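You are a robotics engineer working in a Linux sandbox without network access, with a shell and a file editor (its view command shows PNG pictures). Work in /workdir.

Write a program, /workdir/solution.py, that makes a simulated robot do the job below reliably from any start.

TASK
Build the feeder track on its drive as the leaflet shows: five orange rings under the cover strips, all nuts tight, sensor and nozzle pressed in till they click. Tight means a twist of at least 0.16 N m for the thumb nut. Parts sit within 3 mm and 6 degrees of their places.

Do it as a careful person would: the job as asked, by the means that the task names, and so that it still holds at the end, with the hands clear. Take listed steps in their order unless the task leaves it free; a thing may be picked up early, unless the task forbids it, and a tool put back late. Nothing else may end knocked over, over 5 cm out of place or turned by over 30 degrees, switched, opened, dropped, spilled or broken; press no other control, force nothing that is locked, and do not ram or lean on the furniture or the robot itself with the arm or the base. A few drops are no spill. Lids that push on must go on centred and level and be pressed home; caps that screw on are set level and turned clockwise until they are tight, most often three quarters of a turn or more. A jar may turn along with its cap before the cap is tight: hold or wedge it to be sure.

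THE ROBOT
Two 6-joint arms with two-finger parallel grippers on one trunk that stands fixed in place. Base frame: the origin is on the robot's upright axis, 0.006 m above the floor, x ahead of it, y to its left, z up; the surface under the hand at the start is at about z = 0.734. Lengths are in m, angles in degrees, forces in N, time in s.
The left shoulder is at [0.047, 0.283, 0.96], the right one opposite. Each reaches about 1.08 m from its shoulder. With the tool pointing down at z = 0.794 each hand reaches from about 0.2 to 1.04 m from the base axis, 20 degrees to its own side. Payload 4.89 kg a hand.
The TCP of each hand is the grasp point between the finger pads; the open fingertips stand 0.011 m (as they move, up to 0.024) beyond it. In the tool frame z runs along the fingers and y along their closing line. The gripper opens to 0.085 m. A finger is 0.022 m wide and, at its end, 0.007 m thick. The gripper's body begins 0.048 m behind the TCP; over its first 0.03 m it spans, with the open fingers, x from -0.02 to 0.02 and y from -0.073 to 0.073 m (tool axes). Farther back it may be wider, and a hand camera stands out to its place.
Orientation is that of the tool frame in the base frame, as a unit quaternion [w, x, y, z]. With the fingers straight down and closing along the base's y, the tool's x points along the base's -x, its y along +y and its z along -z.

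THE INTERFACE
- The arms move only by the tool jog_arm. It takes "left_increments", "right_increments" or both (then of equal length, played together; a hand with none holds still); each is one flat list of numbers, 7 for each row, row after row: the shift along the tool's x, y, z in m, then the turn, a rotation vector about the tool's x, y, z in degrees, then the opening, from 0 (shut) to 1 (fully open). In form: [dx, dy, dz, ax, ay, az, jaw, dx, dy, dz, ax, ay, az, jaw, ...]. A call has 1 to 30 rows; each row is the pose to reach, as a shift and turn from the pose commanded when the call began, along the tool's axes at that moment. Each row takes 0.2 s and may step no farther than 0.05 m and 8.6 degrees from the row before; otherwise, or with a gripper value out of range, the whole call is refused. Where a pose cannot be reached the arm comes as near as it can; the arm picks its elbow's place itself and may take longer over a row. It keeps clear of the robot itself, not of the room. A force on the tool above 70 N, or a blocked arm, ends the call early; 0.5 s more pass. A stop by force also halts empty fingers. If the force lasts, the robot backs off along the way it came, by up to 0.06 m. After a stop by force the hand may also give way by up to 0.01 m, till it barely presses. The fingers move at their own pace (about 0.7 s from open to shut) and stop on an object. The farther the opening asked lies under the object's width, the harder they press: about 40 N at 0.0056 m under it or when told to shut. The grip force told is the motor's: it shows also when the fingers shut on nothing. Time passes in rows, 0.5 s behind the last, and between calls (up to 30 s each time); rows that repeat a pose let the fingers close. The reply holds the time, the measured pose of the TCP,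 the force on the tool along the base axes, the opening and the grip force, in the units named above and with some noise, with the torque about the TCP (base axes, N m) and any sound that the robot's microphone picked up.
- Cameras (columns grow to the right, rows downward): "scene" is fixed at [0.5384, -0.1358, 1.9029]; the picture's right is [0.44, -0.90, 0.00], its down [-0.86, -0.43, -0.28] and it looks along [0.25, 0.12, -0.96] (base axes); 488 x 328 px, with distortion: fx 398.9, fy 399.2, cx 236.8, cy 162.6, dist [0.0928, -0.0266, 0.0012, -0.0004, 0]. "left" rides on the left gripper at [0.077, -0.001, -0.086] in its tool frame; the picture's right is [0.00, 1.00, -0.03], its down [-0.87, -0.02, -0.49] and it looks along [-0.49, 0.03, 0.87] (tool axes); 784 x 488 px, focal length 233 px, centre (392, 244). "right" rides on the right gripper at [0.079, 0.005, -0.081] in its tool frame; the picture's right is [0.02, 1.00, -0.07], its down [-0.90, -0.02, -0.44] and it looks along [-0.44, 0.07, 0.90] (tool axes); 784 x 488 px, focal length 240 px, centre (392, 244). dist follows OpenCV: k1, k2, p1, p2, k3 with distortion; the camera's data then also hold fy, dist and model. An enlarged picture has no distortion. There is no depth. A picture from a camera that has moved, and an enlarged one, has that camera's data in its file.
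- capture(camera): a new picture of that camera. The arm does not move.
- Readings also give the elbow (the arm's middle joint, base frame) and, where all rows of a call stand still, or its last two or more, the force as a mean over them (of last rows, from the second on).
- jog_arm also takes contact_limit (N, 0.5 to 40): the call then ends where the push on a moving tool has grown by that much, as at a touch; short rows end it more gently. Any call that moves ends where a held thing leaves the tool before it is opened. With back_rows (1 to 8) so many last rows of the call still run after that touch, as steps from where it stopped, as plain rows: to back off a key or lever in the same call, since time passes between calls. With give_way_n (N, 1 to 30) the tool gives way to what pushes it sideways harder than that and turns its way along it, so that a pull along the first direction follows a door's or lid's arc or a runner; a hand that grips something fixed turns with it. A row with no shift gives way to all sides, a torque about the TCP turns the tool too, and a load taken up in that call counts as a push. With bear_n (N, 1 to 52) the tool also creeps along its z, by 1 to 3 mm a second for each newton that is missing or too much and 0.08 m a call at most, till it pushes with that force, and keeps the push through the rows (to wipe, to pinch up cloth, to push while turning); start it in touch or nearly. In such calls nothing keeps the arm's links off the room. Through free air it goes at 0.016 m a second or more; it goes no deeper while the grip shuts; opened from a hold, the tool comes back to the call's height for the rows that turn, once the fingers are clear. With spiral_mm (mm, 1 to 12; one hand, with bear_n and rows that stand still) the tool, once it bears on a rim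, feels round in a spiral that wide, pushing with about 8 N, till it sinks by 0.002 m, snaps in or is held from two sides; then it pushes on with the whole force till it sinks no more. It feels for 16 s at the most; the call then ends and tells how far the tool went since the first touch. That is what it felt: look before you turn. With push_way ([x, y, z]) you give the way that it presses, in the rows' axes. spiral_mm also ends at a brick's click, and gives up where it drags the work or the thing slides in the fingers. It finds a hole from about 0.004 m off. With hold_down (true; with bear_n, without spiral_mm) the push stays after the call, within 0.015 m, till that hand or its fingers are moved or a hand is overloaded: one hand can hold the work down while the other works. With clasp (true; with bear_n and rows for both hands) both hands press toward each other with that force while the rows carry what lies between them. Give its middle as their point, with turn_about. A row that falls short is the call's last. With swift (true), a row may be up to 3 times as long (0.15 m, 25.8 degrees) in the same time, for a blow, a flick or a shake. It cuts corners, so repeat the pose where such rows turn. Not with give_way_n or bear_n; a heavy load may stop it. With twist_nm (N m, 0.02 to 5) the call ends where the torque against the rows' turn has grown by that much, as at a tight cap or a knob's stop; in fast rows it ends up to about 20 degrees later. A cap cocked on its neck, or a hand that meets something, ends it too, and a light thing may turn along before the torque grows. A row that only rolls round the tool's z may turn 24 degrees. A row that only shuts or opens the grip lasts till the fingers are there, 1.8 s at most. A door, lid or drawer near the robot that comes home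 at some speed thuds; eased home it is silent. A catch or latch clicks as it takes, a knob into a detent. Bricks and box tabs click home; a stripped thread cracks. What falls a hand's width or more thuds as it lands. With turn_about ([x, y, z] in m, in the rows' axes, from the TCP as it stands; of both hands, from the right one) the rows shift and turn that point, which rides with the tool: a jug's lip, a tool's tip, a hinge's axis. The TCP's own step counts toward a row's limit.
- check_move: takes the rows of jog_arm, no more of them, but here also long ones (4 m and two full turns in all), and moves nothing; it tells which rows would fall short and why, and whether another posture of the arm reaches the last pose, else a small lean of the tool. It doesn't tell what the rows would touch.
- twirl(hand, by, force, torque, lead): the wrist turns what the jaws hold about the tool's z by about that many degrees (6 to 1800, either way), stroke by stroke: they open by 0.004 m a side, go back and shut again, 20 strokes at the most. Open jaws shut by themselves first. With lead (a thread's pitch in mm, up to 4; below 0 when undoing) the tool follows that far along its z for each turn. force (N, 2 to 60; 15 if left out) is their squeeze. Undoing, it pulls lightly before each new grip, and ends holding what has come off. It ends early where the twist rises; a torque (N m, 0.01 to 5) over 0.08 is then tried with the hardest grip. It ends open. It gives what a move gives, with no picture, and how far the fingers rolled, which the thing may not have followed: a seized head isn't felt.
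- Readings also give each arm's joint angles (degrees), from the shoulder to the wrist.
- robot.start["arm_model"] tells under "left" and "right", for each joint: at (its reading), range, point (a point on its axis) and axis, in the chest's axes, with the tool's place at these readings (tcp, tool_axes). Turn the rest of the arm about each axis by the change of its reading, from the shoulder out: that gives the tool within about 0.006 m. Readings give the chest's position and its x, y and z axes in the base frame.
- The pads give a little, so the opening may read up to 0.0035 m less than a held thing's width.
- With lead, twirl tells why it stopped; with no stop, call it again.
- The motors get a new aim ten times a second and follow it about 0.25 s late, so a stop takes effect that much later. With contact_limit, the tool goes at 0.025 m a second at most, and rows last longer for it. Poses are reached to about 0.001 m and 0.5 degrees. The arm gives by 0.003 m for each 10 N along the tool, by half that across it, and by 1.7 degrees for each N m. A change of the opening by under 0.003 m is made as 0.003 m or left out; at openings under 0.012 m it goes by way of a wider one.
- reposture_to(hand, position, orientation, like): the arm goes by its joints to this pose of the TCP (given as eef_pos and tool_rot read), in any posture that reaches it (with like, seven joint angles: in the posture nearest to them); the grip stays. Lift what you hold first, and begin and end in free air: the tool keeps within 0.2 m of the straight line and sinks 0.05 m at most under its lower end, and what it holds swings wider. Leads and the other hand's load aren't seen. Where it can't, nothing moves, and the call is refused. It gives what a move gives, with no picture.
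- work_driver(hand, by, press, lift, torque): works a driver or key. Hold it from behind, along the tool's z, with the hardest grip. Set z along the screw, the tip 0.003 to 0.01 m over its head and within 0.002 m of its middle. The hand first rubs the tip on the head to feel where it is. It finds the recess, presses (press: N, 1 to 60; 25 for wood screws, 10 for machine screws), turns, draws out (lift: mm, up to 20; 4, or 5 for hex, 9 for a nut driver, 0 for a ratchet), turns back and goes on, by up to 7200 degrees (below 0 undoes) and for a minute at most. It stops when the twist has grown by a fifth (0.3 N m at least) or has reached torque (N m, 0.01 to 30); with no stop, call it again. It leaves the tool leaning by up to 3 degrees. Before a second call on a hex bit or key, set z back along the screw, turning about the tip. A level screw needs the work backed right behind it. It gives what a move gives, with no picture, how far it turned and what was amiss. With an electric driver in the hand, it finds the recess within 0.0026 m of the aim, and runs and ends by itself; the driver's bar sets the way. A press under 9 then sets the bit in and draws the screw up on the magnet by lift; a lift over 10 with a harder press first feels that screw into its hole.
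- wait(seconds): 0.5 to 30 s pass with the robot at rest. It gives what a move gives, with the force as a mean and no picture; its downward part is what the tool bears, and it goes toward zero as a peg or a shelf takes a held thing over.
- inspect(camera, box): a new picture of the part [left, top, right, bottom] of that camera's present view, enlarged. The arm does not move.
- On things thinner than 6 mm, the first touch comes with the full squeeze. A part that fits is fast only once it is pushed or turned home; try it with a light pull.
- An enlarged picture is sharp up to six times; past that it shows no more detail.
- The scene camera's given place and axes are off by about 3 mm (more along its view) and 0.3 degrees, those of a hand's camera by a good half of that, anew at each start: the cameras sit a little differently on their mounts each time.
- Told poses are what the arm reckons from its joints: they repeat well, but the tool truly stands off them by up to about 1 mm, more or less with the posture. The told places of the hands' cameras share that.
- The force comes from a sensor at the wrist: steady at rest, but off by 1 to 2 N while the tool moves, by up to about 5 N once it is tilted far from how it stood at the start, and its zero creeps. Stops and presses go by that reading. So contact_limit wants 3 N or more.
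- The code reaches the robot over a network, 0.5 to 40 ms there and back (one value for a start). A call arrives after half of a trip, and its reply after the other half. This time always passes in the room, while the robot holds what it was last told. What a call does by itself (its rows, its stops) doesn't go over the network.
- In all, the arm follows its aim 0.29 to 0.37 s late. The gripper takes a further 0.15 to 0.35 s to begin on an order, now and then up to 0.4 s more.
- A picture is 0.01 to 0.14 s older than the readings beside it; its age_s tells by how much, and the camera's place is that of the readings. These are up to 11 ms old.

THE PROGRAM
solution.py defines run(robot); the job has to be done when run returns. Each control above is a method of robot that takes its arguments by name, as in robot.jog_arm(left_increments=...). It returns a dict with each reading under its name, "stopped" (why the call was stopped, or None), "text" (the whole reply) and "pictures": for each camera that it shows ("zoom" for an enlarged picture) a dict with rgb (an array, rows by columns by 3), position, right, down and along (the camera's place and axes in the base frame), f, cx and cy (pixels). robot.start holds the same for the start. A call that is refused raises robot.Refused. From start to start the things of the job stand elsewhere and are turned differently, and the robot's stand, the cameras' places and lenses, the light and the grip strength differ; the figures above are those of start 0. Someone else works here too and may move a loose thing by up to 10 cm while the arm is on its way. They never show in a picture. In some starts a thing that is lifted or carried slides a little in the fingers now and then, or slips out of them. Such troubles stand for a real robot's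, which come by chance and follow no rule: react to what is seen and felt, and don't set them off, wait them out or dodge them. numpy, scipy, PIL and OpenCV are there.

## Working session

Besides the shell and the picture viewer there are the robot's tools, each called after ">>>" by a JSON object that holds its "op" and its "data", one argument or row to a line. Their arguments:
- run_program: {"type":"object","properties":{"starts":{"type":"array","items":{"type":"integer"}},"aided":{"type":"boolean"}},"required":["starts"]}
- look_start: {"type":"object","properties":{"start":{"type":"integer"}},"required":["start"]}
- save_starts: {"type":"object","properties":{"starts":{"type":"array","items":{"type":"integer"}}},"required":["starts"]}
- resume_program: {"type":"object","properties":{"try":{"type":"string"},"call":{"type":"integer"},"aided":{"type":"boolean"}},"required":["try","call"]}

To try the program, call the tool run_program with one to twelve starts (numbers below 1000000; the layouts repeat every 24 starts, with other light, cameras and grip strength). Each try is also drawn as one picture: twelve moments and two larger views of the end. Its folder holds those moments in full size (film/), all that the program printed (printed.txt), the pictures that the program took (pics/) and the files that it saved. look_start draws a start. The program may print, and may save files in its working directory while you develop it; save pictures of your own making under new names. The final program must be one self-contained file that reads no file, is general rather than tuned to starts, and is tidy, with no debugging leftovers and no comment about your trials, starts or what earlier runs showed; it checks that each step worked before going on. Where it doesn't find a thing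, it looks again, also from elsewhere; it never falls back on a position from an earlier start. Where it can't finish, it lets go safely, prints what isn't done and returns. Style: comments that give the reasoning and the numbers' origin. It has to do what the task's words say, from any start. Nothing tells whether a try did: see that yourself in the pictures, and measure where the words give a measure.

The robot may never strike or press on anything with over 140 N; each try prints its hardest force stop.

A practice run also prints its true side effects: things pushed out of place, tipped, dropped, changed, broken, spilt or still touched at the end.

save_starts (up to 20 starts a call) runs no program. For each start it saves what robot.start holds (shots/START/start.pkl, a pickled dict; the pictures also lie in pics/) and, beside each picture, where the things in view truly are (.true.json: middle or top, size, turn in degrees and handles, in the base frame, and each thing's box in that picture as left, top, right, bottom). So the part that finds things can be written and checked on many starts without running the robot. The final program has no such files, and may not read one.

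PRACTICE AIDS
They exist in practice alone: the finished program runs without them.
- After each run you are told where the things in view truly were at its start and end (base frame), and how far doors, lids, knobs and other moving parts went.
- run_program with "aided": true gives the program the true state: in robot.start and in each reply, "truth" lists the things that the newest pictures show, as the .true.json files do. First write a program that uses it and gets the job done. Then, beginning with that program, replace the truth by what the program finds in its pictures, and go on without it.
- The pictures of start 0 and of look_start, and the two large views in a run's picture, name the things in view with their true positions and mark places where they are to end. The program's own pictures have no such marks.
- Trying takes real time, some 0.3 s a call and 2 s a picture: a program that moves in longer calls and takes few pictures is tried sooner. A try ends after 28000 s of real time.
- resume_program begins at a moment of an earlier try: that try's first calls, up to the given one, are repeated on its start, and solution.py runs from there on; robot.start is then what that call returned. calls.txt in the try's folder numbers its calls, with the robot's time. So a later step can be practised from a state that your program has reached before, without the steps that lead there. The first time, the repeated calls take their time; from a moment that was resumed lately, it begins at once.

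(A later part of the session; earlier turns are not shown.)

>>> {"op": "run_program", "data": {
  "starts": [144,145,146,147,148,149,150,151]
}}

```text
start 144: the program ran to its end; ended at 1736 s after 836 calls; force stops 0; side effects: none; picture: runs/050_start144/film.png
truly, at the start (base frame, m): track bed middle [0.96, 0.258, 0.752], turned -88.0 degrees; guide rail middle [0.886, 0.256, 0.753], turned -88.0 degrees; cover strip middle [0.789, 0.253, 0.757], turned -88.0 degrees; guide rail middle [0.838, 0.254, 0.753], turned -88.0 degrees; cover strip middle [0.649, 0.276, 0.742], turned -113.0 degrees; stop block middle [0.771, -0.056, 0.747], turned 13.0 degrees; air block middle [0.925, -0.053, 0.747], turned 100.0 degrees; trial ring middle [0.837, -0.162, 0.752], turned -94.0 degrees; trial ring middle [0.834, -0.212, 0.752], turned -94.0 degrees; trial ring middle [0.831, -0.262, 0.752], turned -94.0 degrees; trial ring middle [0.828, -0.312, 0.752], turned -94.0 degrees; trial ring middle [0.825, -0.361, 0.752], turned -94.0 degrees; queue sensor middle [0.79, -0.457, 0.741], turned -179.0 degrees; blast nozzle middle [0.628, -0.247, 0.741], turned -134.0 degrees; thumb nut middle [0.685, 0.121, 0.741], turned -43.0 degrees; thumb nut middle [0.63, -0.169, 0.741], turned 157.0 degrees
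truly, at the end (base frame, m): track bed middle [0.831, 0.023, 0.81], turned 89.0 degrees; guide rail middle [0.81, 0.024, 0.817], turned 89.0 degrees; cover strip middle [0.851, 0.023, 0.83], turned 89.0 degrees; guide rail middle [0.853, 0.023, 0.817], turned 89.0 degrees; cover strip middle [0.812, 0.023, 0.83], turned -91.0 degrees; stop block middle [0.829, -0.064, 0.82], turned -91.0 degrees; air block middle [0.833, 0.11, 0.82], turned 89.0 degrees; trial ring middle [0.831, -0.039, 0.817], turned -90.0 degrees; trial ring middle [0.831, -0.008, 0.817], turned -91.0 degrees; trial ring middle [0.831, 0.024, 0.817], turned -91.0 degrees; trial ring middle [0.832, 0.055, 0.817], turned -91.0 degrees; trial ring middle [0.832, 0.085, 0.817], turned 24.0 degrees; queue sensor middle [0.829, -0.064, 0.841], turned 109.0 degrees; blast nozzle middle [0.833, 0.11, 0.839], turned 109.0 degrees; thumb nut middle [0.853, 0.069, 0.832], turned -135.0 degrees; thumb nut middle [0.81, 0.069, 0.832], turned -56.0 degrees
cover strip 2: the part has been moved
cover strip 2: the part was not where it had been
The feeder track is built.

start 145: the program ran to its end; ended at 1747 s after 839 calls; force stops 0; side effects: none; picture: runs/050_start145/film.png
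truly, at the start (base frame, m): track bed middle [0.888, 0.224, 0.753], turned -106.0 degrees; guide rail middle [0.815, 0.231, 0.754], turned -103.0 degrees; cover strip middle [0.68, 0.066, 0.743], turned -163.0 degrees; guide rail middle [0.744, 0.223, 0.754], turned -77.0 degrees; cover strip middle [0.6, 0.273, 0.745], turned -120.0 degrees; stop block middle [0.709, -0.266, 0.749], turned 140.0 degrees; air block middle [0.821, -0.383, 0.749], turned 35.0 degrees; trial ring middle [0.785, -0.245, 0.752], turned 88.0 degrees; trial ring middle [0.784, -0.293, 0.752], turned 71.0 degrees; trial ring middle [0.777, -0.344, 0.752], turned -92.0 degrees; trial ring middle [0.771, -0.39, 0.752], turned 78.0 degrees; trial ring middle [0.766, -0.436, 0.752], turned -78.0 degrees; queue sensor middle [0.946, -0.061, 0.742], turned -48.0 degrees; blast nozzle middle [0.67, -0.211, 0.742], turned 96.0 degrees; thumb nut middle [0.916, -0.153, 0.742], turned -147.0 degrees; thumb nut middle [0.966, -0.335, 0.742], turned 32.0 degrees
truly, at the end (base frame, m): track bed middle [0.807, -0.037, 0.814], turned -93.0 degrees; guide rail middle [0.829, -0.038, 0.822], turned 87.0 degrees; cover strip middle [0.828, -0.037, 0.835], turned 87.0 degrees; guide rail middle [0.785, -0.036, 0.822], turned 87.0 degrees; cover strip middle [0.787, -0.036, 0.835], turned -93.0 degrees; stop block middle [0.802, -0.128, 0.824], turned 87.0 degrees; air block middle [0.812, 0.054, 0.824], turned 87.0 degrees; trial ring middle [0.804, -0.101, 0.821], turned 88.0 degrees; trial ring middle [0.806, -0.068, 0.821], turned 69.0 degrees; trial ring middle [0.807, -0.036, 0.821], turned -93.0 degrees; trial ring middle [0.809, -0.004, 0.821], turned 76.0 degrees; trial ring middle [0.81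, 0.028, 0.821], turned -84.0 degrees; queue sensor middle [0.802, -0.128, 0.846], turned -163.0 degrees; blast nozzle middle [0.812, 0.054, 0.844], turned 147.0 degrees; thumb nut middle [0.827, -0.087, 0.837], turned 128.0 degrees; thumb nut middle [0.782, -0.084, 0.837], turned -50.0 degrees
sensor: the part was not where it had been
The feeder track is built.

start 146: the program ran to its end; ended at 1774 s after 844 calls; force stops 0; side effects: none; picture: runs/050_start146/film.png
truly, at the start (base frame, m): track bed middle [0.814, 0.282, 0.75], turned 95.0 degrees; guide rail middle [0.751, 0.3, 0.75], turned 91.0 degrees; cover strip middle [0.621, 0.361, 0.751], turned 124.0 degrees; guide rail middle [0.709, 0.315, 0.75], turned 95.0 degrees; cover strip middle [0.655, 0.037, 0.741], turned 103.0 degrees; stop block middle [0.756, -0.168, 0.747], turned -75.0 degrees; air block middle [1.015, -0.341, 0.747], turned -143.0 degrees; trial ring middle [0.793, -0.252, 0.749], turned -75.0 degrees; trial ring middle [0.806, -0.298, 0.749], turned 105.0 degrees; trial ring middle [0.818, -0.345, 0.749], turned 105.0 degrees; trial ring middle [0.839, -0.388, 0.749], turned 118.0 degrees; trial ring middle [0.844, -0.438, 0.749], turned 105.0 degrees; queue sensor middle [0.761, -0.466, 0.74], turned 176.0 degrees; blast nozzle middle [0.899, -0.399, 0.74], turned 164.0 degrees; thumb nut middle [0.981, -0.093, 0.74], turned -158.0 degrees; thumb nut middle [0.711, -0.457, 0.74], turned -52.0 degrees
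truly, at the end (base frame, m): track bed middle [0.837, -0.016, 0.819], turned 95.0 degrees; guide rail middle [0.861, -0.014, 0.828], turned 95.0 degrees; cover strip middle [0.814, -0.018, 0.842], turned -85.0 degrees; guide rail middle [0.812, -0.017, 0.828], turned -85.0 degrees; cover strip middle [0.858, -0.013, 0.842], turned 94.0 degrees; stop block middle [0.845, -0.116, 0.83], turned -85.0 degrees; air block middle [0.828, 0.085, 0.83], turned -85.0 degrees; trial ring middle [0.842, -0.087, 0.827], turned -70.0 degrees; trial ring middle [0.839, -0.051, 0.827], turned 109.0 degrees; trial ring middle [0.836, -0.015, 0.827], turned 109.0 degrees; trial ring middle [0.833, 0.019, 0.827], turned 134.0 degrees; trial ring middle [0.83, 0.056, 0.827], turned 111.0 degrees; queue sensor middle [0.845, -0.116, 0.855], turned 75.0 degrees; blast nozzle middle [0.828, 0.085, 0.852], turned 74.0 degrees; thumb nut middle [0.865, -0.067, 0.845], turned -179.0 degrees; thumb nut middle [0.807, 0.036, 0.845], turned -81.0 degrees
air block: a part slipped out of the fingers
nozzle: the part was not where it had been
The feeder track is built.

start 147: the program ran to its end; ended at 1848 s after 908 calls; force stops 0; side effects: none; picture: runs/050_start147/film.png
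truly, at the start (base frame, m): track bed middle [0.992, 0.073, 0.765], turned -96.0 degrees; guide rail middle [0.921, 0.08, 0.766], turned -96.0 degrees; cover strip middle [0.925, -0.169, 0.755], turned 84.0 degrees; guide rail middle [0.875, 0.085, 0.766], turned -96.0 degrees; cover strip middle [0.762, -0.154, 0.755], turned 116.0 degrees; stop block middle [0.729, -0.648, 0.761], turned 123.0 degrees; air block middle [0.962, -0.269, 0.761], turned -16.0 degrees; trial ring middle [0.833, -0.348, 0.763], turned -102.0 degrees; trial ring middle [0.823, -0.393, 0.763], turned -102.0 degrees; trial ring middle [0.813, -0.439, 0.763], turned -102.0 degrees; trial ring middle [0.804, -0.484, 0.763], turned -102.0 degrees; trial ring middle [0.794, -0.529, 0.763], turned -102.0 degrees; queue sensor middle [0.636, -0.364, 0.754], turned 171.0 degrees; blast nozzle middle [0.758, -0.358, 0.754], turned 118.0 degrees; thumb nut middle [1.01, -0.243, 0.755], turned -54.0 degrees; thumb nut middle [0.666, -0.317, 0.755], turned 99.0 degrees
truly, at the end (base frame, m): track bed middle [0.854, -0.201, 0.825], turned -103.0 degrees; guide rail middle [0.875, -0.206, 0.833], turned -103.0 degrees; cover strip middle [0.834, -0.197, 0.846], turned -103.0 degrees; guide rail middle [0.832, -0.196, 0.833], turned 77.0 degrees; cover strip middle [0.874, -0.206, 0.846], turned 77.0 degrees; stop block middle [0.834, -0.289, 0.836], turned -103.0 degrees; air block middle [0.874, -0.113, 0.836], turned 77.0 degrees; trial ring middle [0.839, -0.263, 0.833], turned -112.0 degrees; trial ring middle [0.846, -0.233, 0.833], turned -114.0 degrees; trial ring middle [0.853, -0.203, 0.833], turned -113.0 degrees; trial ring middle [0.86, -0.171, 0.833], turned -113.0 degrees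; trial ring middle [0.868, -0.139, 0.833], turned -114.0 degrees; queue sensor middle [0.834, -0.289, 0.858], turned 67.0 degrees; blast nozzle middle [0.874, -0.113, 0.856], turned 66.0 degrees; thumb nut middle [0.865, -0.253, 0.849], turned -158.0 degrees; thumb nut middle [0.887, -0.159, 0.849], turned -30.0 degrees
The feeder track is built.

start 148: the program ran to its end; ended at 1775 s after 871 calls; force stops 0; side effects: none; picture: runs/050_start148/film.png
truly, at the start (base frame, m): track bed middle [1.008, 0.333, 0.754], turned 93.0 degrees; guide rail middle [0.946, 0.292, 0.755], turned 99.0 degrees; cover strip middle [0.68, 0.098, 0.746], turned 81.0 degrees; guide rail middle [0.9, 0.298, 0.755], turned 102.0 degrees; cover strip middle [0.743, 0.295, 0.754], turned 166.0 degrees; stop block middle [0.655, -0.369, 0.753], turned -103.0 degrees; air block middle [0.932, -0.107, 0.753], turned 124.0 degrees; trial ring middle [0.772, -0.278, 0.754], turned 92.0 degrees; trial ring middle [0.768, -0.333, 0.754], turned 92.0 degrees; trial ring middle [0.778, -0.38, 0.754], turned 85.0 degrees; trial ring middle [0.763, -0.424, 0.754], turned 91.0 degrees; trial ring middle [0.782, -0.476, 0.754], turned 82.0 degrees; queue sensor middle [0.607, -0.516, 0.745], turned -139.0 degrees; blast nozzle middle [0.597, -0.365, 0.745], turned 117.0 degrees; thumb nut middle [0.647, -0.232, 0.746], turned -98.0 degrees; thumb nut middle [0.73, 0.071, 0.746], turned -17.0 degrees
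truly, at the end (base frame, m): track bed middle [0.805, -0.056, 0.824], turned -92.0 degrees; guide rail middle [0.781, -0.055, 0.833], turned -92.0 degrees; cover strip middle [0.828, -0.058, 0.848], turned 88.0 degrees; guide rail middle [0.831, -0.057, 0.833], turned 88.0 degrees; cover strip middle [0.783, -0.056, 0.848], turned -92.0 degrees; stop block middle [0.802, -0.157, 0.836], turned -92.0 degrees; air block middle [0.809, 0.044, 0.836], turned 88.0 degrees; trial ring middle [0.803, -0.128, 0.832], turned 88.0 degrees; trial ring middle [0.803, -0.093, 0.832], turned 87.0 degrees; trial ring middle [0.805, -0.058, 0.832], turned 86.0 degrees; trial ring middle [0.806, -0.022, 0.832], turned 87.0 degrees; trial ring middle [0.808, 0.013, 0.832], turned 82.0 degrees; queue sensor middle [0.802, -0.157, 0.86], turned 27.0 degrees; blast nozzle middle [0.809, 0.044, 0.858], turned 38.0 degrees; thumb nut middle [0.832, -0.004, 0.85], turned 77.0 degrees; thumb nut middle [0.828, -0.111, 0.85], turned -39.0 degrees
bed: the part was not where it had been
The feeder track is built.

start 149: the program ran to its end; ended at 1847 s after 880 calls; force stops 0; side effects: none; picture: runs/050_start149/film.png
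truly, at the start (base frame, m): track bed middle [0.874, 0.381, 0.766], turned 107.0 degrees; guide rail middle [0.808, 0.373, 0.767], turned -69.0 degrees; cover strip middle [0.702, 0.355, 0.771], turned -69.0 degrees; guide rail middle [0.757, 0.362, 0.767], turned 98.0 degrees; cover strip middle [0.662, 0.277, 0.769], turned -33.0 degrees; stop block middle [0.693, -0.039, 0.762], turned 171.0 degrees; air block middle [0.857, -0.153, 0.762], turned -19.0 degrees; trial ring middle [0.785, -0.176, 0.765], turned -78.0 degrees; trial ring middle [0.773, -0.227, 0.765], turned -70.0 degrees; trial ring middle [0.771, -0.278, 0.765], turned -95.0 degrees; trial ring middle [0.772, -0.331, 0.765], turned 103.0 degrees; trial ring middle [0.771, -0.384, 0.765], turned 111.0 degrees; queue sensor middle [0.988, -0.061, 0.756], turned 57.0 degrees; blast nozzle middle [0.696, -0.202, 0.756], turned 3.0 degrees; thumb nut middle [0.842, -0.319, 0.756], turned 50.0 degrees; thumb nut middle [0.977, -0.271, 0.756], turned -94.0 degrees
truly, at the end (base frame, m): track bed middle [0.823, 0.045, 0.825], turned -92.0 degrees; guide rail middle [0.802, 0.046, 0.833], turned 88.0 degrees; cover strip middle [0.804, 0.046, 0.846], turned -92.0 degrees; guide rail middle [0.845, 0.045, 0.833], turned -92.0 degrees; cover strip middle [0.843, 0.045, 0.846], turned 88.0 degrees; stop block middle [0.821, -0.043, 0.835], turned -92.0 degrees; air block middle [0.826, 0.133, 0.835], turned -91.0 degrees; trial ring middle [0.822, -0.017, 0.832], turned -83.0 degrees; trial ring middle [0.822, 0.014, 0.832], turned -71.0 degrees; trial ring middle [0.824, 0.045, 0.832], turned -93.0 degrees; trial ring middle [0.825, 0.076, 0.832], turned 13.0 degrees; trial ring middle [0.825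, 0.107, 0.832], turned -168.0 degrees; queue sensor middle [0.821, -0.043, 0.857], turned -162.0 degrees; blast nozzle middle [0.826, 0.133, 0.855], turned 159.0 degrees; thumb nut middle [0.803, 0.092, 0.848], turned 81.0 degrees; thumb nut middle [0.846, 0.092, 0.848], turned 6.0 degrees
air block: a part slipped out of the fingers
The feeder track is built.

start 150: the program ran to its end; ended at 2173 s after 979 calls; force stops 0; side effects: none; picture: runs/050_start150/film.png
truly, at the start (base frame, m): track bed middle [0.903, 0.412, 0.76], turned -78.0 degrees; guide rail middle [0.819, 0.381, 0.761], turned -76.0 degrees; cover strip middle [0.654, 0.478, 0.76], turned -38.0 degrees; guide rail middle [0.753, 0.406, 0.761], turned -99.0 degrees; cover strip middle [0.653, 0.271, 0.755], turned 41.0 degrees; stop block middle [0.754, -0.121, 0.758], turned 6.0 degrees; air block middle [1.028, -0.31, 0.758], turned -164.0 degrees; trial ring middle [0.901, -0.065, 0.761], turned 107.0 degrees; trial ring middle [0.902, -0.117, 0.761], turned -98.0 degrees; trial ring middle [0.906, -0.171, 0.761], turned -105.0 degrees; trial ring middle [0.914, -0.225, 0.761], turned 103.0 degrees; trial ring middle [0.913, -0.279, 0.761], turned 89.0 degrees; queue sensor middle [0.754, -0.049, 0.751], turned -69.0 degrees; blast nozzle middle [0.967, 0.102, 0.751], turned 82.0 degrees; thumb nut middle [0.745, 0.004, 0.752], turned 77.0 degrees; thumb nut middle [0.823, -0.285, 0.752], turned 55.0 degrees
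truly, at the end (base frame, m): track bed middle [0.874, 0.11, 0.822], turned 99.0 degrees; guide rail middle [0.896, 0.114, 0.831], turned 99.0 degrees; cover strip middle [0.854, 0.107, 0.844], turned -80.0 degrees; guide rail middle [0.852, 0.107, 0.831], turned 99.0 degrees; cover strip middle [0.894, 0.114, 0.844], turned 99.0 degrees; stop block middle [0.889, 0.021, 0.833], turned 99.0 degrees; air block middle [0.86, 0.2, 0.833], turned -81.0 degrees; trial ring middle [0.885, 0.046, 0.83], turned -175.0 degrees; trial ring middle [0.879, 0.079, 0.83], turned -84.0 degrees; trial ring middle [0.874, 0.111, 0.83], turned -94.0 degrees; trial ring middle [0.869, 0.142, 0.83], turned 110.0 degrees; trial ring middle [0.864, 0.174, 0.83], turned 99.0 degrees; queue sensor middle [0.889, 0.021, 0.855], turned 109.0 degrees; blast nozzle middle [0.86, 0.2, 0.853], turned 99.0 degrees; thumb nut middle [0.904, 0.067, 0.846], turned -6.0 degrees; thumb nut middle [0.845, 0.155, 0.846], turned 123.0 degrees
The feeder track is built.

start 151: the program ran to its end; ended at 1662 s after 828 calls; force stops 0; side effects: none; picture: runs/050_start151/film.png
truly, at the start (base frame, m): track bed middle [0.961, 0.266, 0.757], turned 99.0 degrees; guide rail middle [0.88, 0.262, 0.758], turned 83.0 degrees; cover strip middle [0.761, 0.026, 0.748], turned 77.0 degrees; guide rail middle [0.812, 0.279, 0.758], turned 73.0 degrees; cover strip middle [0.75, 0.358, 0.757], turned 112.0 degrees; stop block middle [0.845, -0.555, 0.754], turned 96.0 degrees; air block middle [0.764, -0.12, 0.754], turned -33.0 degrees; trial ring middle [0.858, -0.241, 0.757], turned 90.0 degrees; trial ring middle [0.854, -0.287, 0.757], turned 107.0 degrees; trial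 ring middle [0.846, -0.336, 0.757], turned 80.0 degrees; trial ring middle [0.841, -0.391, 0.757], turned 75.0 degrees; trial ring middle [0.84, -0.436, 0.757], turned 90.0 degrees; queue sensor middle [0.961, -0.047, 0.747], turned 60.0 degrees; blast nozzle middle [0.656, -0.175, 0.747], turned 98.0 degrees; thumb nut middle [0.722, -0.417, 0.748], turned 49.0 degrees; thumb nut middle [0.779, -0.344, 0.748], turned -26.0 degrees
truly, at the end (base frame, m): track bed middle [0.843, -0.065, 0.817], turned 92.0 degrees; guide rail middle [0.865, -0.064, 0.825], turned -88.0 degrees; cover strip middle [0.863, -0.064, 0.837], turned 92.0 degrees; guide rail middle [0.822, -0.066, 0.825], turned -88.0 degrees; cover strip middle [0.824, -0.065, 0.837], turned -88.0 degrees; stop block middle [0.847, -0.153, 0.827], turned 92.0 degrees; air block middle [0.84, 0.023, 0.827], turned 93.0 degrees; trial ring middle [0.846, -0.128, 0.824], turned 93.0 degrees; trial ring middle [0.844, -0.096, 0.824], turned 108.0 degrees; trial ring middle [0.843, -0.066, 0.824], turned 85.0 degrees; trial ring middle [0.842, -0.035, 0.824], turned 79.0 degrees; trial ring middle [0.84, -0.004, 0.824], turned -52.0 degrees; queue sensor middle [0.847, -0.153, 0.848], turned 53.0 degrees; blast nozzle middle [0.84, 0.023, 0.846], turned 43.0 degrees; thumb nut middle [0.824, -0.112, 0.84], turned -159.0 degrees; thumb nut middle [0.863, -0.017, 0.84], turned -151.0 degrees
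The feeder track is built.
```

View /workdir/runs/050_start149/film.png

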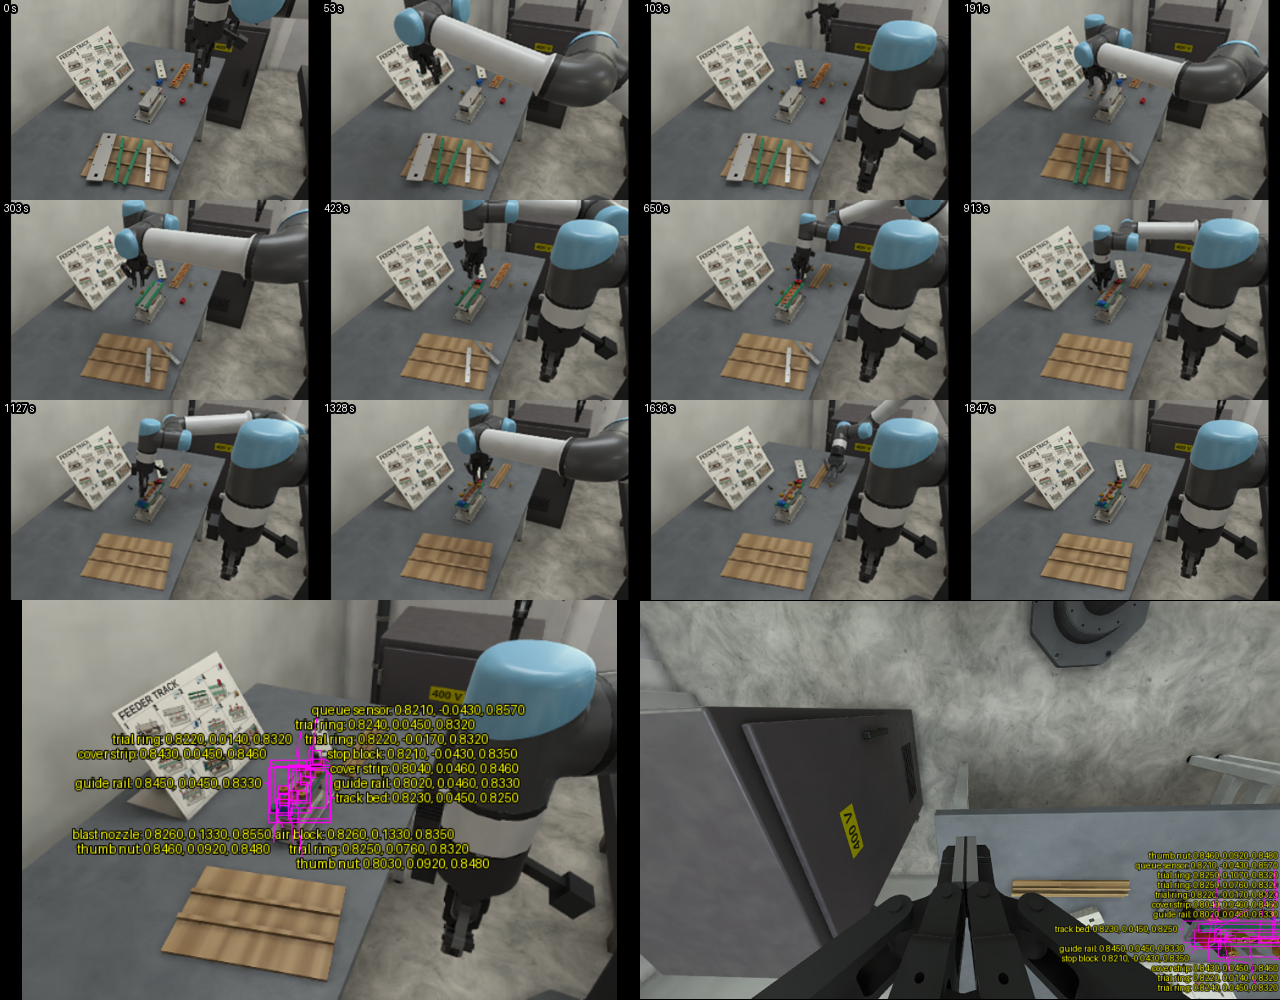

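```bash
cd /workdir; cat dev/nuts.py; ls runs/050_start149; grep -n -i "twirl" runs/050_start149/calls.txt | cut -c1-400 | head -20
```

```text
import sys,re,glob
import numpy as np
for d in sorted(sum((glob.glob(f'/workdir/runs/{a}_*') for a in sys.argv[1:]),[])):
    out=[]; s=[]
    g=[float(x) for x in re.findall(r'finger_force: ([\d.]+)',open(d+'/replies.txt').read())]
    for l in open(d+'/log.txt'):
        w=l.split()
        if len(w)>3 and w[2]=='stroke':
            if w[4] in('left','right'): lean=w[5]; s=[]
            else: s.append(float(w[3]))
        if len(w)>3 and w[2]=='proof': p=f'{w[3][0]}{float(w[4]):.0f}'
        if len(w)>3 and w[2]=='after': out.append(f'L{lean} n{len(s)} {max(s[:-1],default=0):.2f}/{s[-1]:.2f} {p} {float(w[3]):.2f}'.replace('0.','.'))
    if out: print(d[-11:].replace('_start',' '),'grip',np.median([x for x in g if x>15]),' | '.join(out))
calls.txt
film
film.png
pics
printed.txt
solution.py
```

```bash
cd /workdir && ls runs/050_start149/pics | tail -12; tail -25 runs/050_start149/calls.txt | cut -c1-200; cat dev/mont.py; grep -n "def tighten" -A75 src/85_builder.py
```

```text
922_zoom.json
922_zoom.png
924_zoom.json
924_zoom.png
933_zoom.json
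933_zoom.png
935_zoom.json
935_zoom.png
937_zoom.json
937_zoom.png
939_zoom.json
939_zoom.png
856 1797.9 s jog_arm
857 1800.3 s jog_arm
858 1801.8 s jog_arm
859 1803.0 s jog_arm
860 1804.8 s jog_arm
861 1807.6 s jog_arm
862 1807.6 s inspect
863 1810.2 s jog_arm
864 1810.3 s inspect
865 1814.8 s jog_arm
866 1816.6 s jog_arm
867 1818.2 s jog_arm
868 1819.4 s jog_arm
869 1821.2 s jog_arm
870 1822.6 s jog_arm
871 1826.8 s jog_arm
872 1826.8 s inspect
873 1829.4 s jog_arm
874 1829.5 s inspect
875 1834.8 s jog_arm
876 1834.9 s inspect
877 1838.7 s jog_arm
878 1838.7 s inspect
879 1841.8 s jog_arm
880 1846.5 s jog_arm
import sys, numpy as np
from PIL import Image
# mont.py out cols scale files...
out,cols,sc=sys.argv[1],int(sys.argv[2]),float(sys.argv[3])
ims=[Image.open(f).convert('RGB') for f in sys.argv[4:]]
ims=[i.resize((int(i.width*sc),int(i.height*sc)),Image.LANCZOS) if sc!=1 else i for i in ims]
w=max(i.width for i in ims);h=max(i.height for i in ims)
rows=(len(ims)+cols-1)//cols
M=Image.new('RGB',(w*cols,h*rows))
from PIL import ImageDraw
import os
for k,i in enumerate(ims):
    M.paste(i,(w*(k%cols),h*(k//cols)))
    ImageDraw.Draw(M).text((w*(k%cols)+2,h*(k//cols)+2),os.path.basename(sys.argv[4+k])[:-4],fill=(255,255,0))
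M.save(out)
117:    def tighten(self, nut, seat):
118-        """Runs a nut down its stud and tightens it, stroke by stroke.
119-
120-        Where no arm reaches the stud upright, the leaning hand swings round it."""
121-        width, room = nut.shape.size[0], Room(self, nut)
122-        tips = {lean: apply(seat, Z * (4.5 + 0.1 * lean) * MM) for lean in (0, 8, 14, 20, 28)}
123-        options = [(self.poses_over(tips[lean], hand, lean, room, width, open_for(width)), hand, lean)
124-                   for lean in tips for hand in self.hands]
125-        stroke, hand, lean = max(options, key=lambda o: min(len(o[0]), 40) - 0.3 * o[2] + 5 * (o[1] in self.busy))
126-        log("stroke", len(stroke) * 6, hand.side, lean)  #DEV
127-        if len(stroke) < 5:
128-            raise Trouble("no hand can turn the nut")
129-        rows = stroke if lean else stroke[::3]      # a plain roll may go three times as fast
130-        back = [raised(T, 1.2 * MM) for T in rows[::-1]]    # so each stroke bears down with 3 N
131-        hand.jaw = open_for(width)
132-        self.travel(hand, hand.within_reach(raised(back[-1], 0.035)))
133-        hand.home_in(hand.within_reach(raised(back[-1], 0.024)))
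134-        if hand.approach(back[-1]) > 2 * MM:
135-            raise Trouble("the fingers do not get round the nut")
136-        slow = [about(seat[:3, 3], turn(Z, -degrees)) @ rows[0]
137-                for degrees in range(0, min(6 * len(stroke) - 6, 56), 2)]
138-
139-        def rest_of(poses):
140-            n = np.argmin([apart(T, hand.aim)[1] for T in poses])
141-            return [between(hand.aim, poses[n], 0.5), *poses[n:], poses[-1]]
142-
143-        # Six turns bring it down onto the strip. There the pads slip before the thread can suffer.
144-        is_down = is_tight = False
145-        for _ in range(int(11 * 60 / len(stroke)) + 2):
146-            free = hand.moment[2]
147-            hand.grip(0)
148-            if abs(hand.opening - width) > 2 * MM:
149-                raise Trouble("the nut is not on its stud")
150-            if is_down:     # a slow stroke makes it as tight as the grip allows, and proves the twist on its way
151-                hand.play(slow, twist_nm=max(1.15 * TIGHT - (hand.moment[2] - free), 0.05))
152-                is_tight = "torque" in (hand.reply["stopped"] or "")
153-                log("  proof", is_tight, apart(hand.pose, rows[0])[1], hand.moment[2] - free)  #DEV
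154-                hand.play(rest_of(slow), twist_nm=SAFE_TWIST + TIGHT)
155-                log("  after", hand.moment[2] - free, hand.reply["stopped"])  #DEV
156-            else:
157-                hand.play(rows, twist_nm=SAFE_TWIST)
158-                log("  stroke", abs(hand.moment[2] - free), hand.force, hand.reply["stopped"])  #DEV
159-            twist = hand.moment[2]
160-            hand.grip(open_for(width))
161-            is_down = abs(twist - hand.moment[2]) > TIGHT / 2      # after a stop, the wrist twists back
162-            if is_tight:
163-                hand.let_go()
164-                return
165-            hand.play(rest_of(back))
166-        raise Trouble("the nut does not get tight")
167-
168-    def ease_along(self, ring, seat):
169-        """Draws a ring along the channel by its hole, as no finger fits in beside it.
170-
171-        Slanted by 20 degrees, the 14 mm edge of the shut fingertips dips 4 mm into the hole.
172-        It is clear of the ring 4.7 mm ahead of its middle, and meets it 7.5 mm ahead."""
173-        way, room = seat[:3, 0] * np.sign(seat[:3, 0] @ (seat - ring.T)[:3, 3]), Room(self, ring)
174-        (now, _, _), (due, _, floor) = apply(inverse(self.drive.T), [ring.T[:3, 3], seat[:3, 3]])
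175-        for lean, yaw, hand in itertools.product(range(0, 31, 3), (0, 180), self.hands):
176-            R = swing(-Z, leaning(hand.outward(ring.middle), lean)) @ attitude(leaning(-way, 20), heading(way) + yaw)
177-            edge = min(apply(R, [(x * MM, 0, fingertip(0)) for x in (-11, 11)]), key=lambda point: point[2])
178-            start, end = (shift(apply(self.drive.T, [x, 0, floor + (3 + 0.05 * lean) * MM]) + ahead * way - edge) @ R
179-                          for x, ahead in ((now, 4.7 * MM), (due, 7.5 * MM)))
180-            if room.fits(hand, start, 0) and room.fits(hand, end, 0):
181-                break
182-        else:
183-            raise Trouble("no hand can get at the ring")
184-        hand.jaw = 0
185-        self.travel(hand, hand.within_reach(raised(start, 0.02)))
186-        hand.home_in(hand.within_reach(raised(start, 0.008)))
187-        hand.approach(start)
188-        log("dipped", (hand.pose - start)[:3, 3] * 1000, lean)  #DEV
189-        hand.approach(raised(end, max(hand.pose[2, 3] - start[2, 3], 0)))
190-        log("eased", hand.force, hand.reply["stopped"])  #DEV
191-        hand.move(shift(-2 * MM * way) @ hand.aim)
192-        hand.let_go()
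```

```bash
cd /workdir && python3 dev/mont.py /tmp/ends050.png 2 0.9 $(for s in 144 145 146 147 148 149 150 151; do ls runs/050_start$s/pics/*_zoom.png | sort -t/ -k4 -n | tail -1; done) && python3 -c "
from PIL import Image; print(Image.open('/tmp/ends050.png').size)"
```

```text
(1410, 1756)
```

View /tmp/ends050.png

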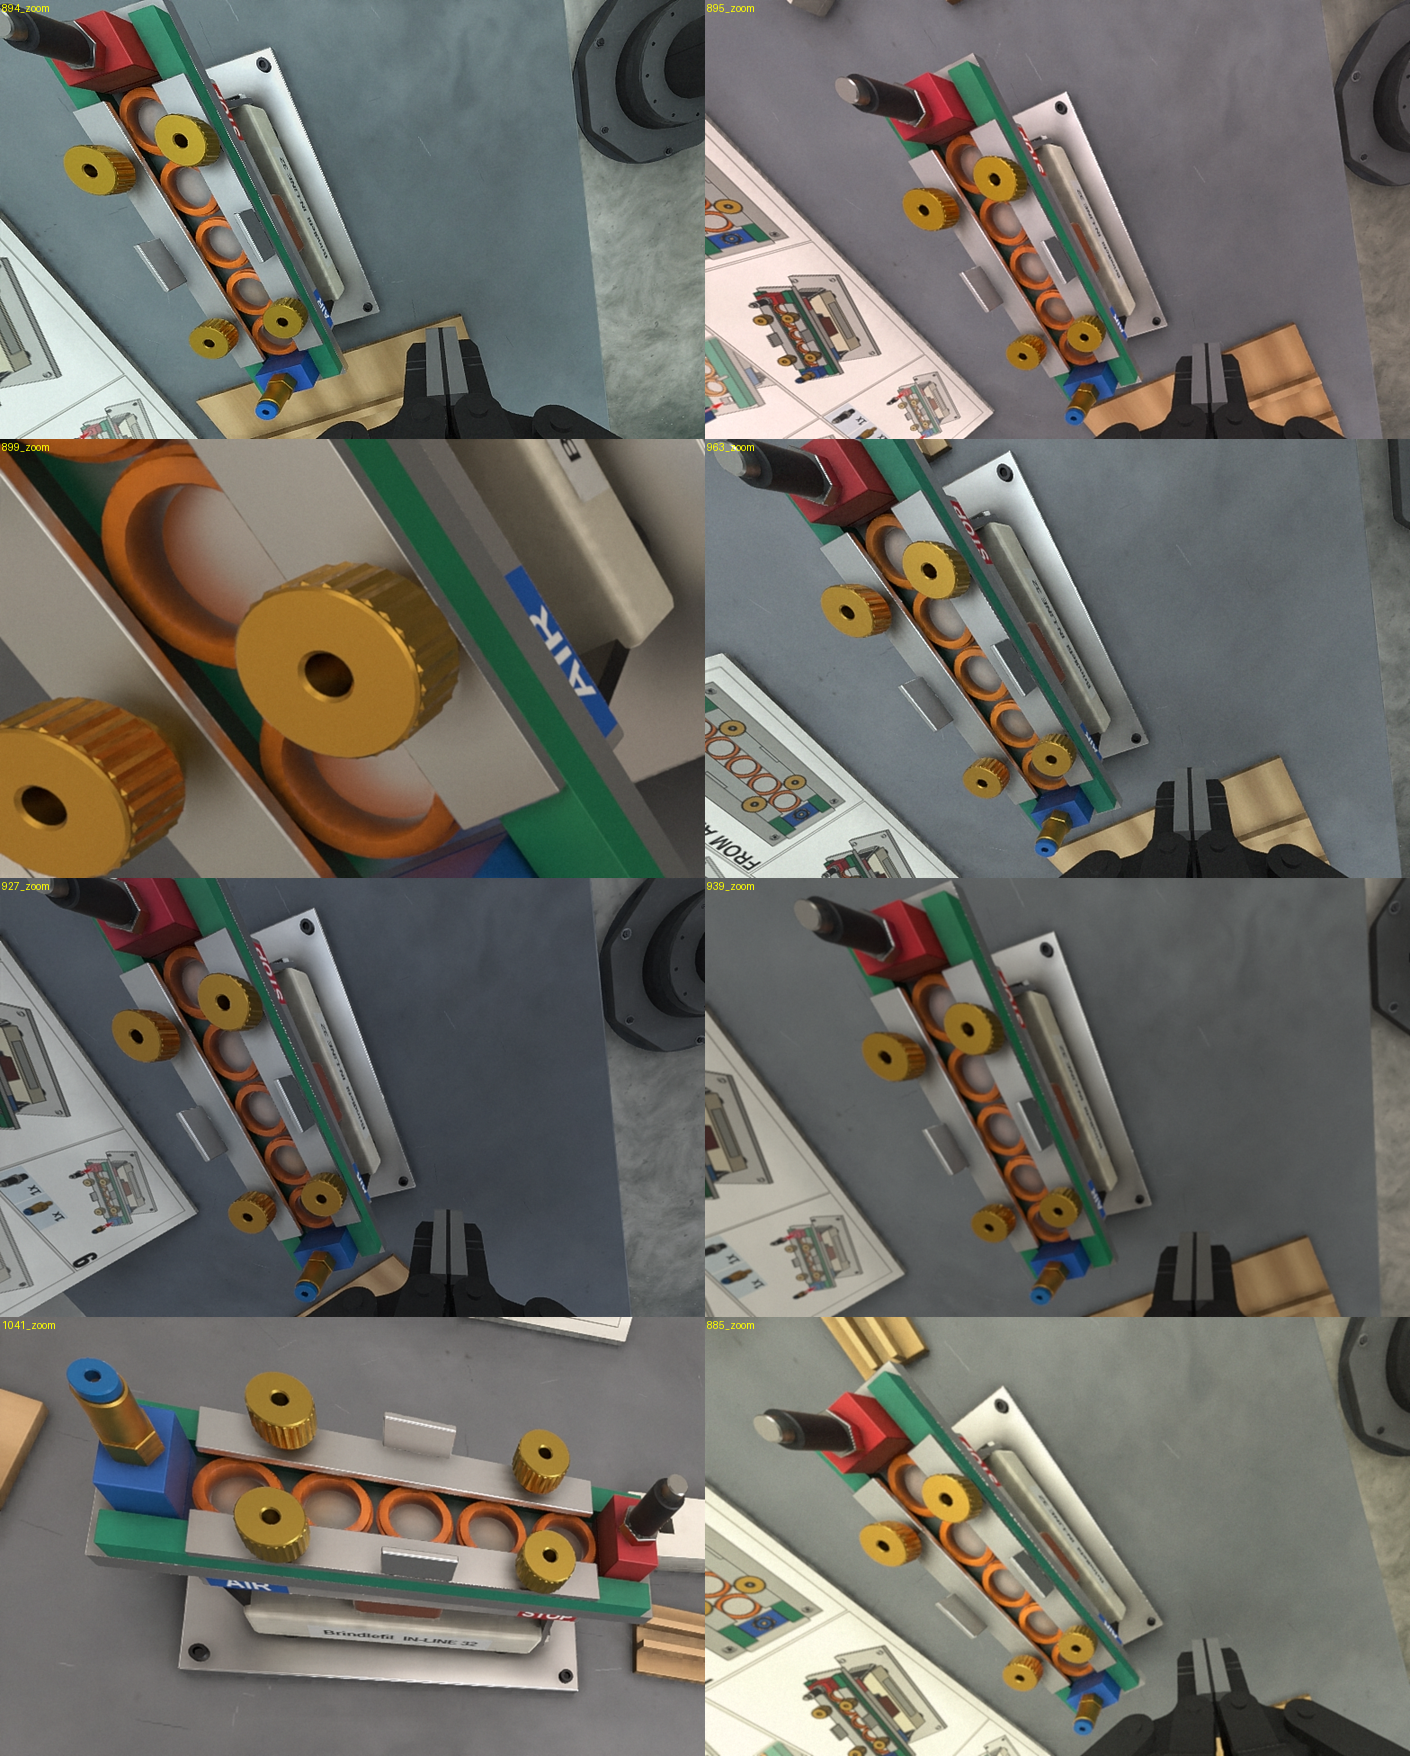

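```bash
cd /workdir && python3 dev/mont.py /tmp/e146.png 3 0.6 $(ls runs/050_start146/pics/*_zoom.png | sort -t/ -k4 -n | tail -6)
```

```text
(no output)
```

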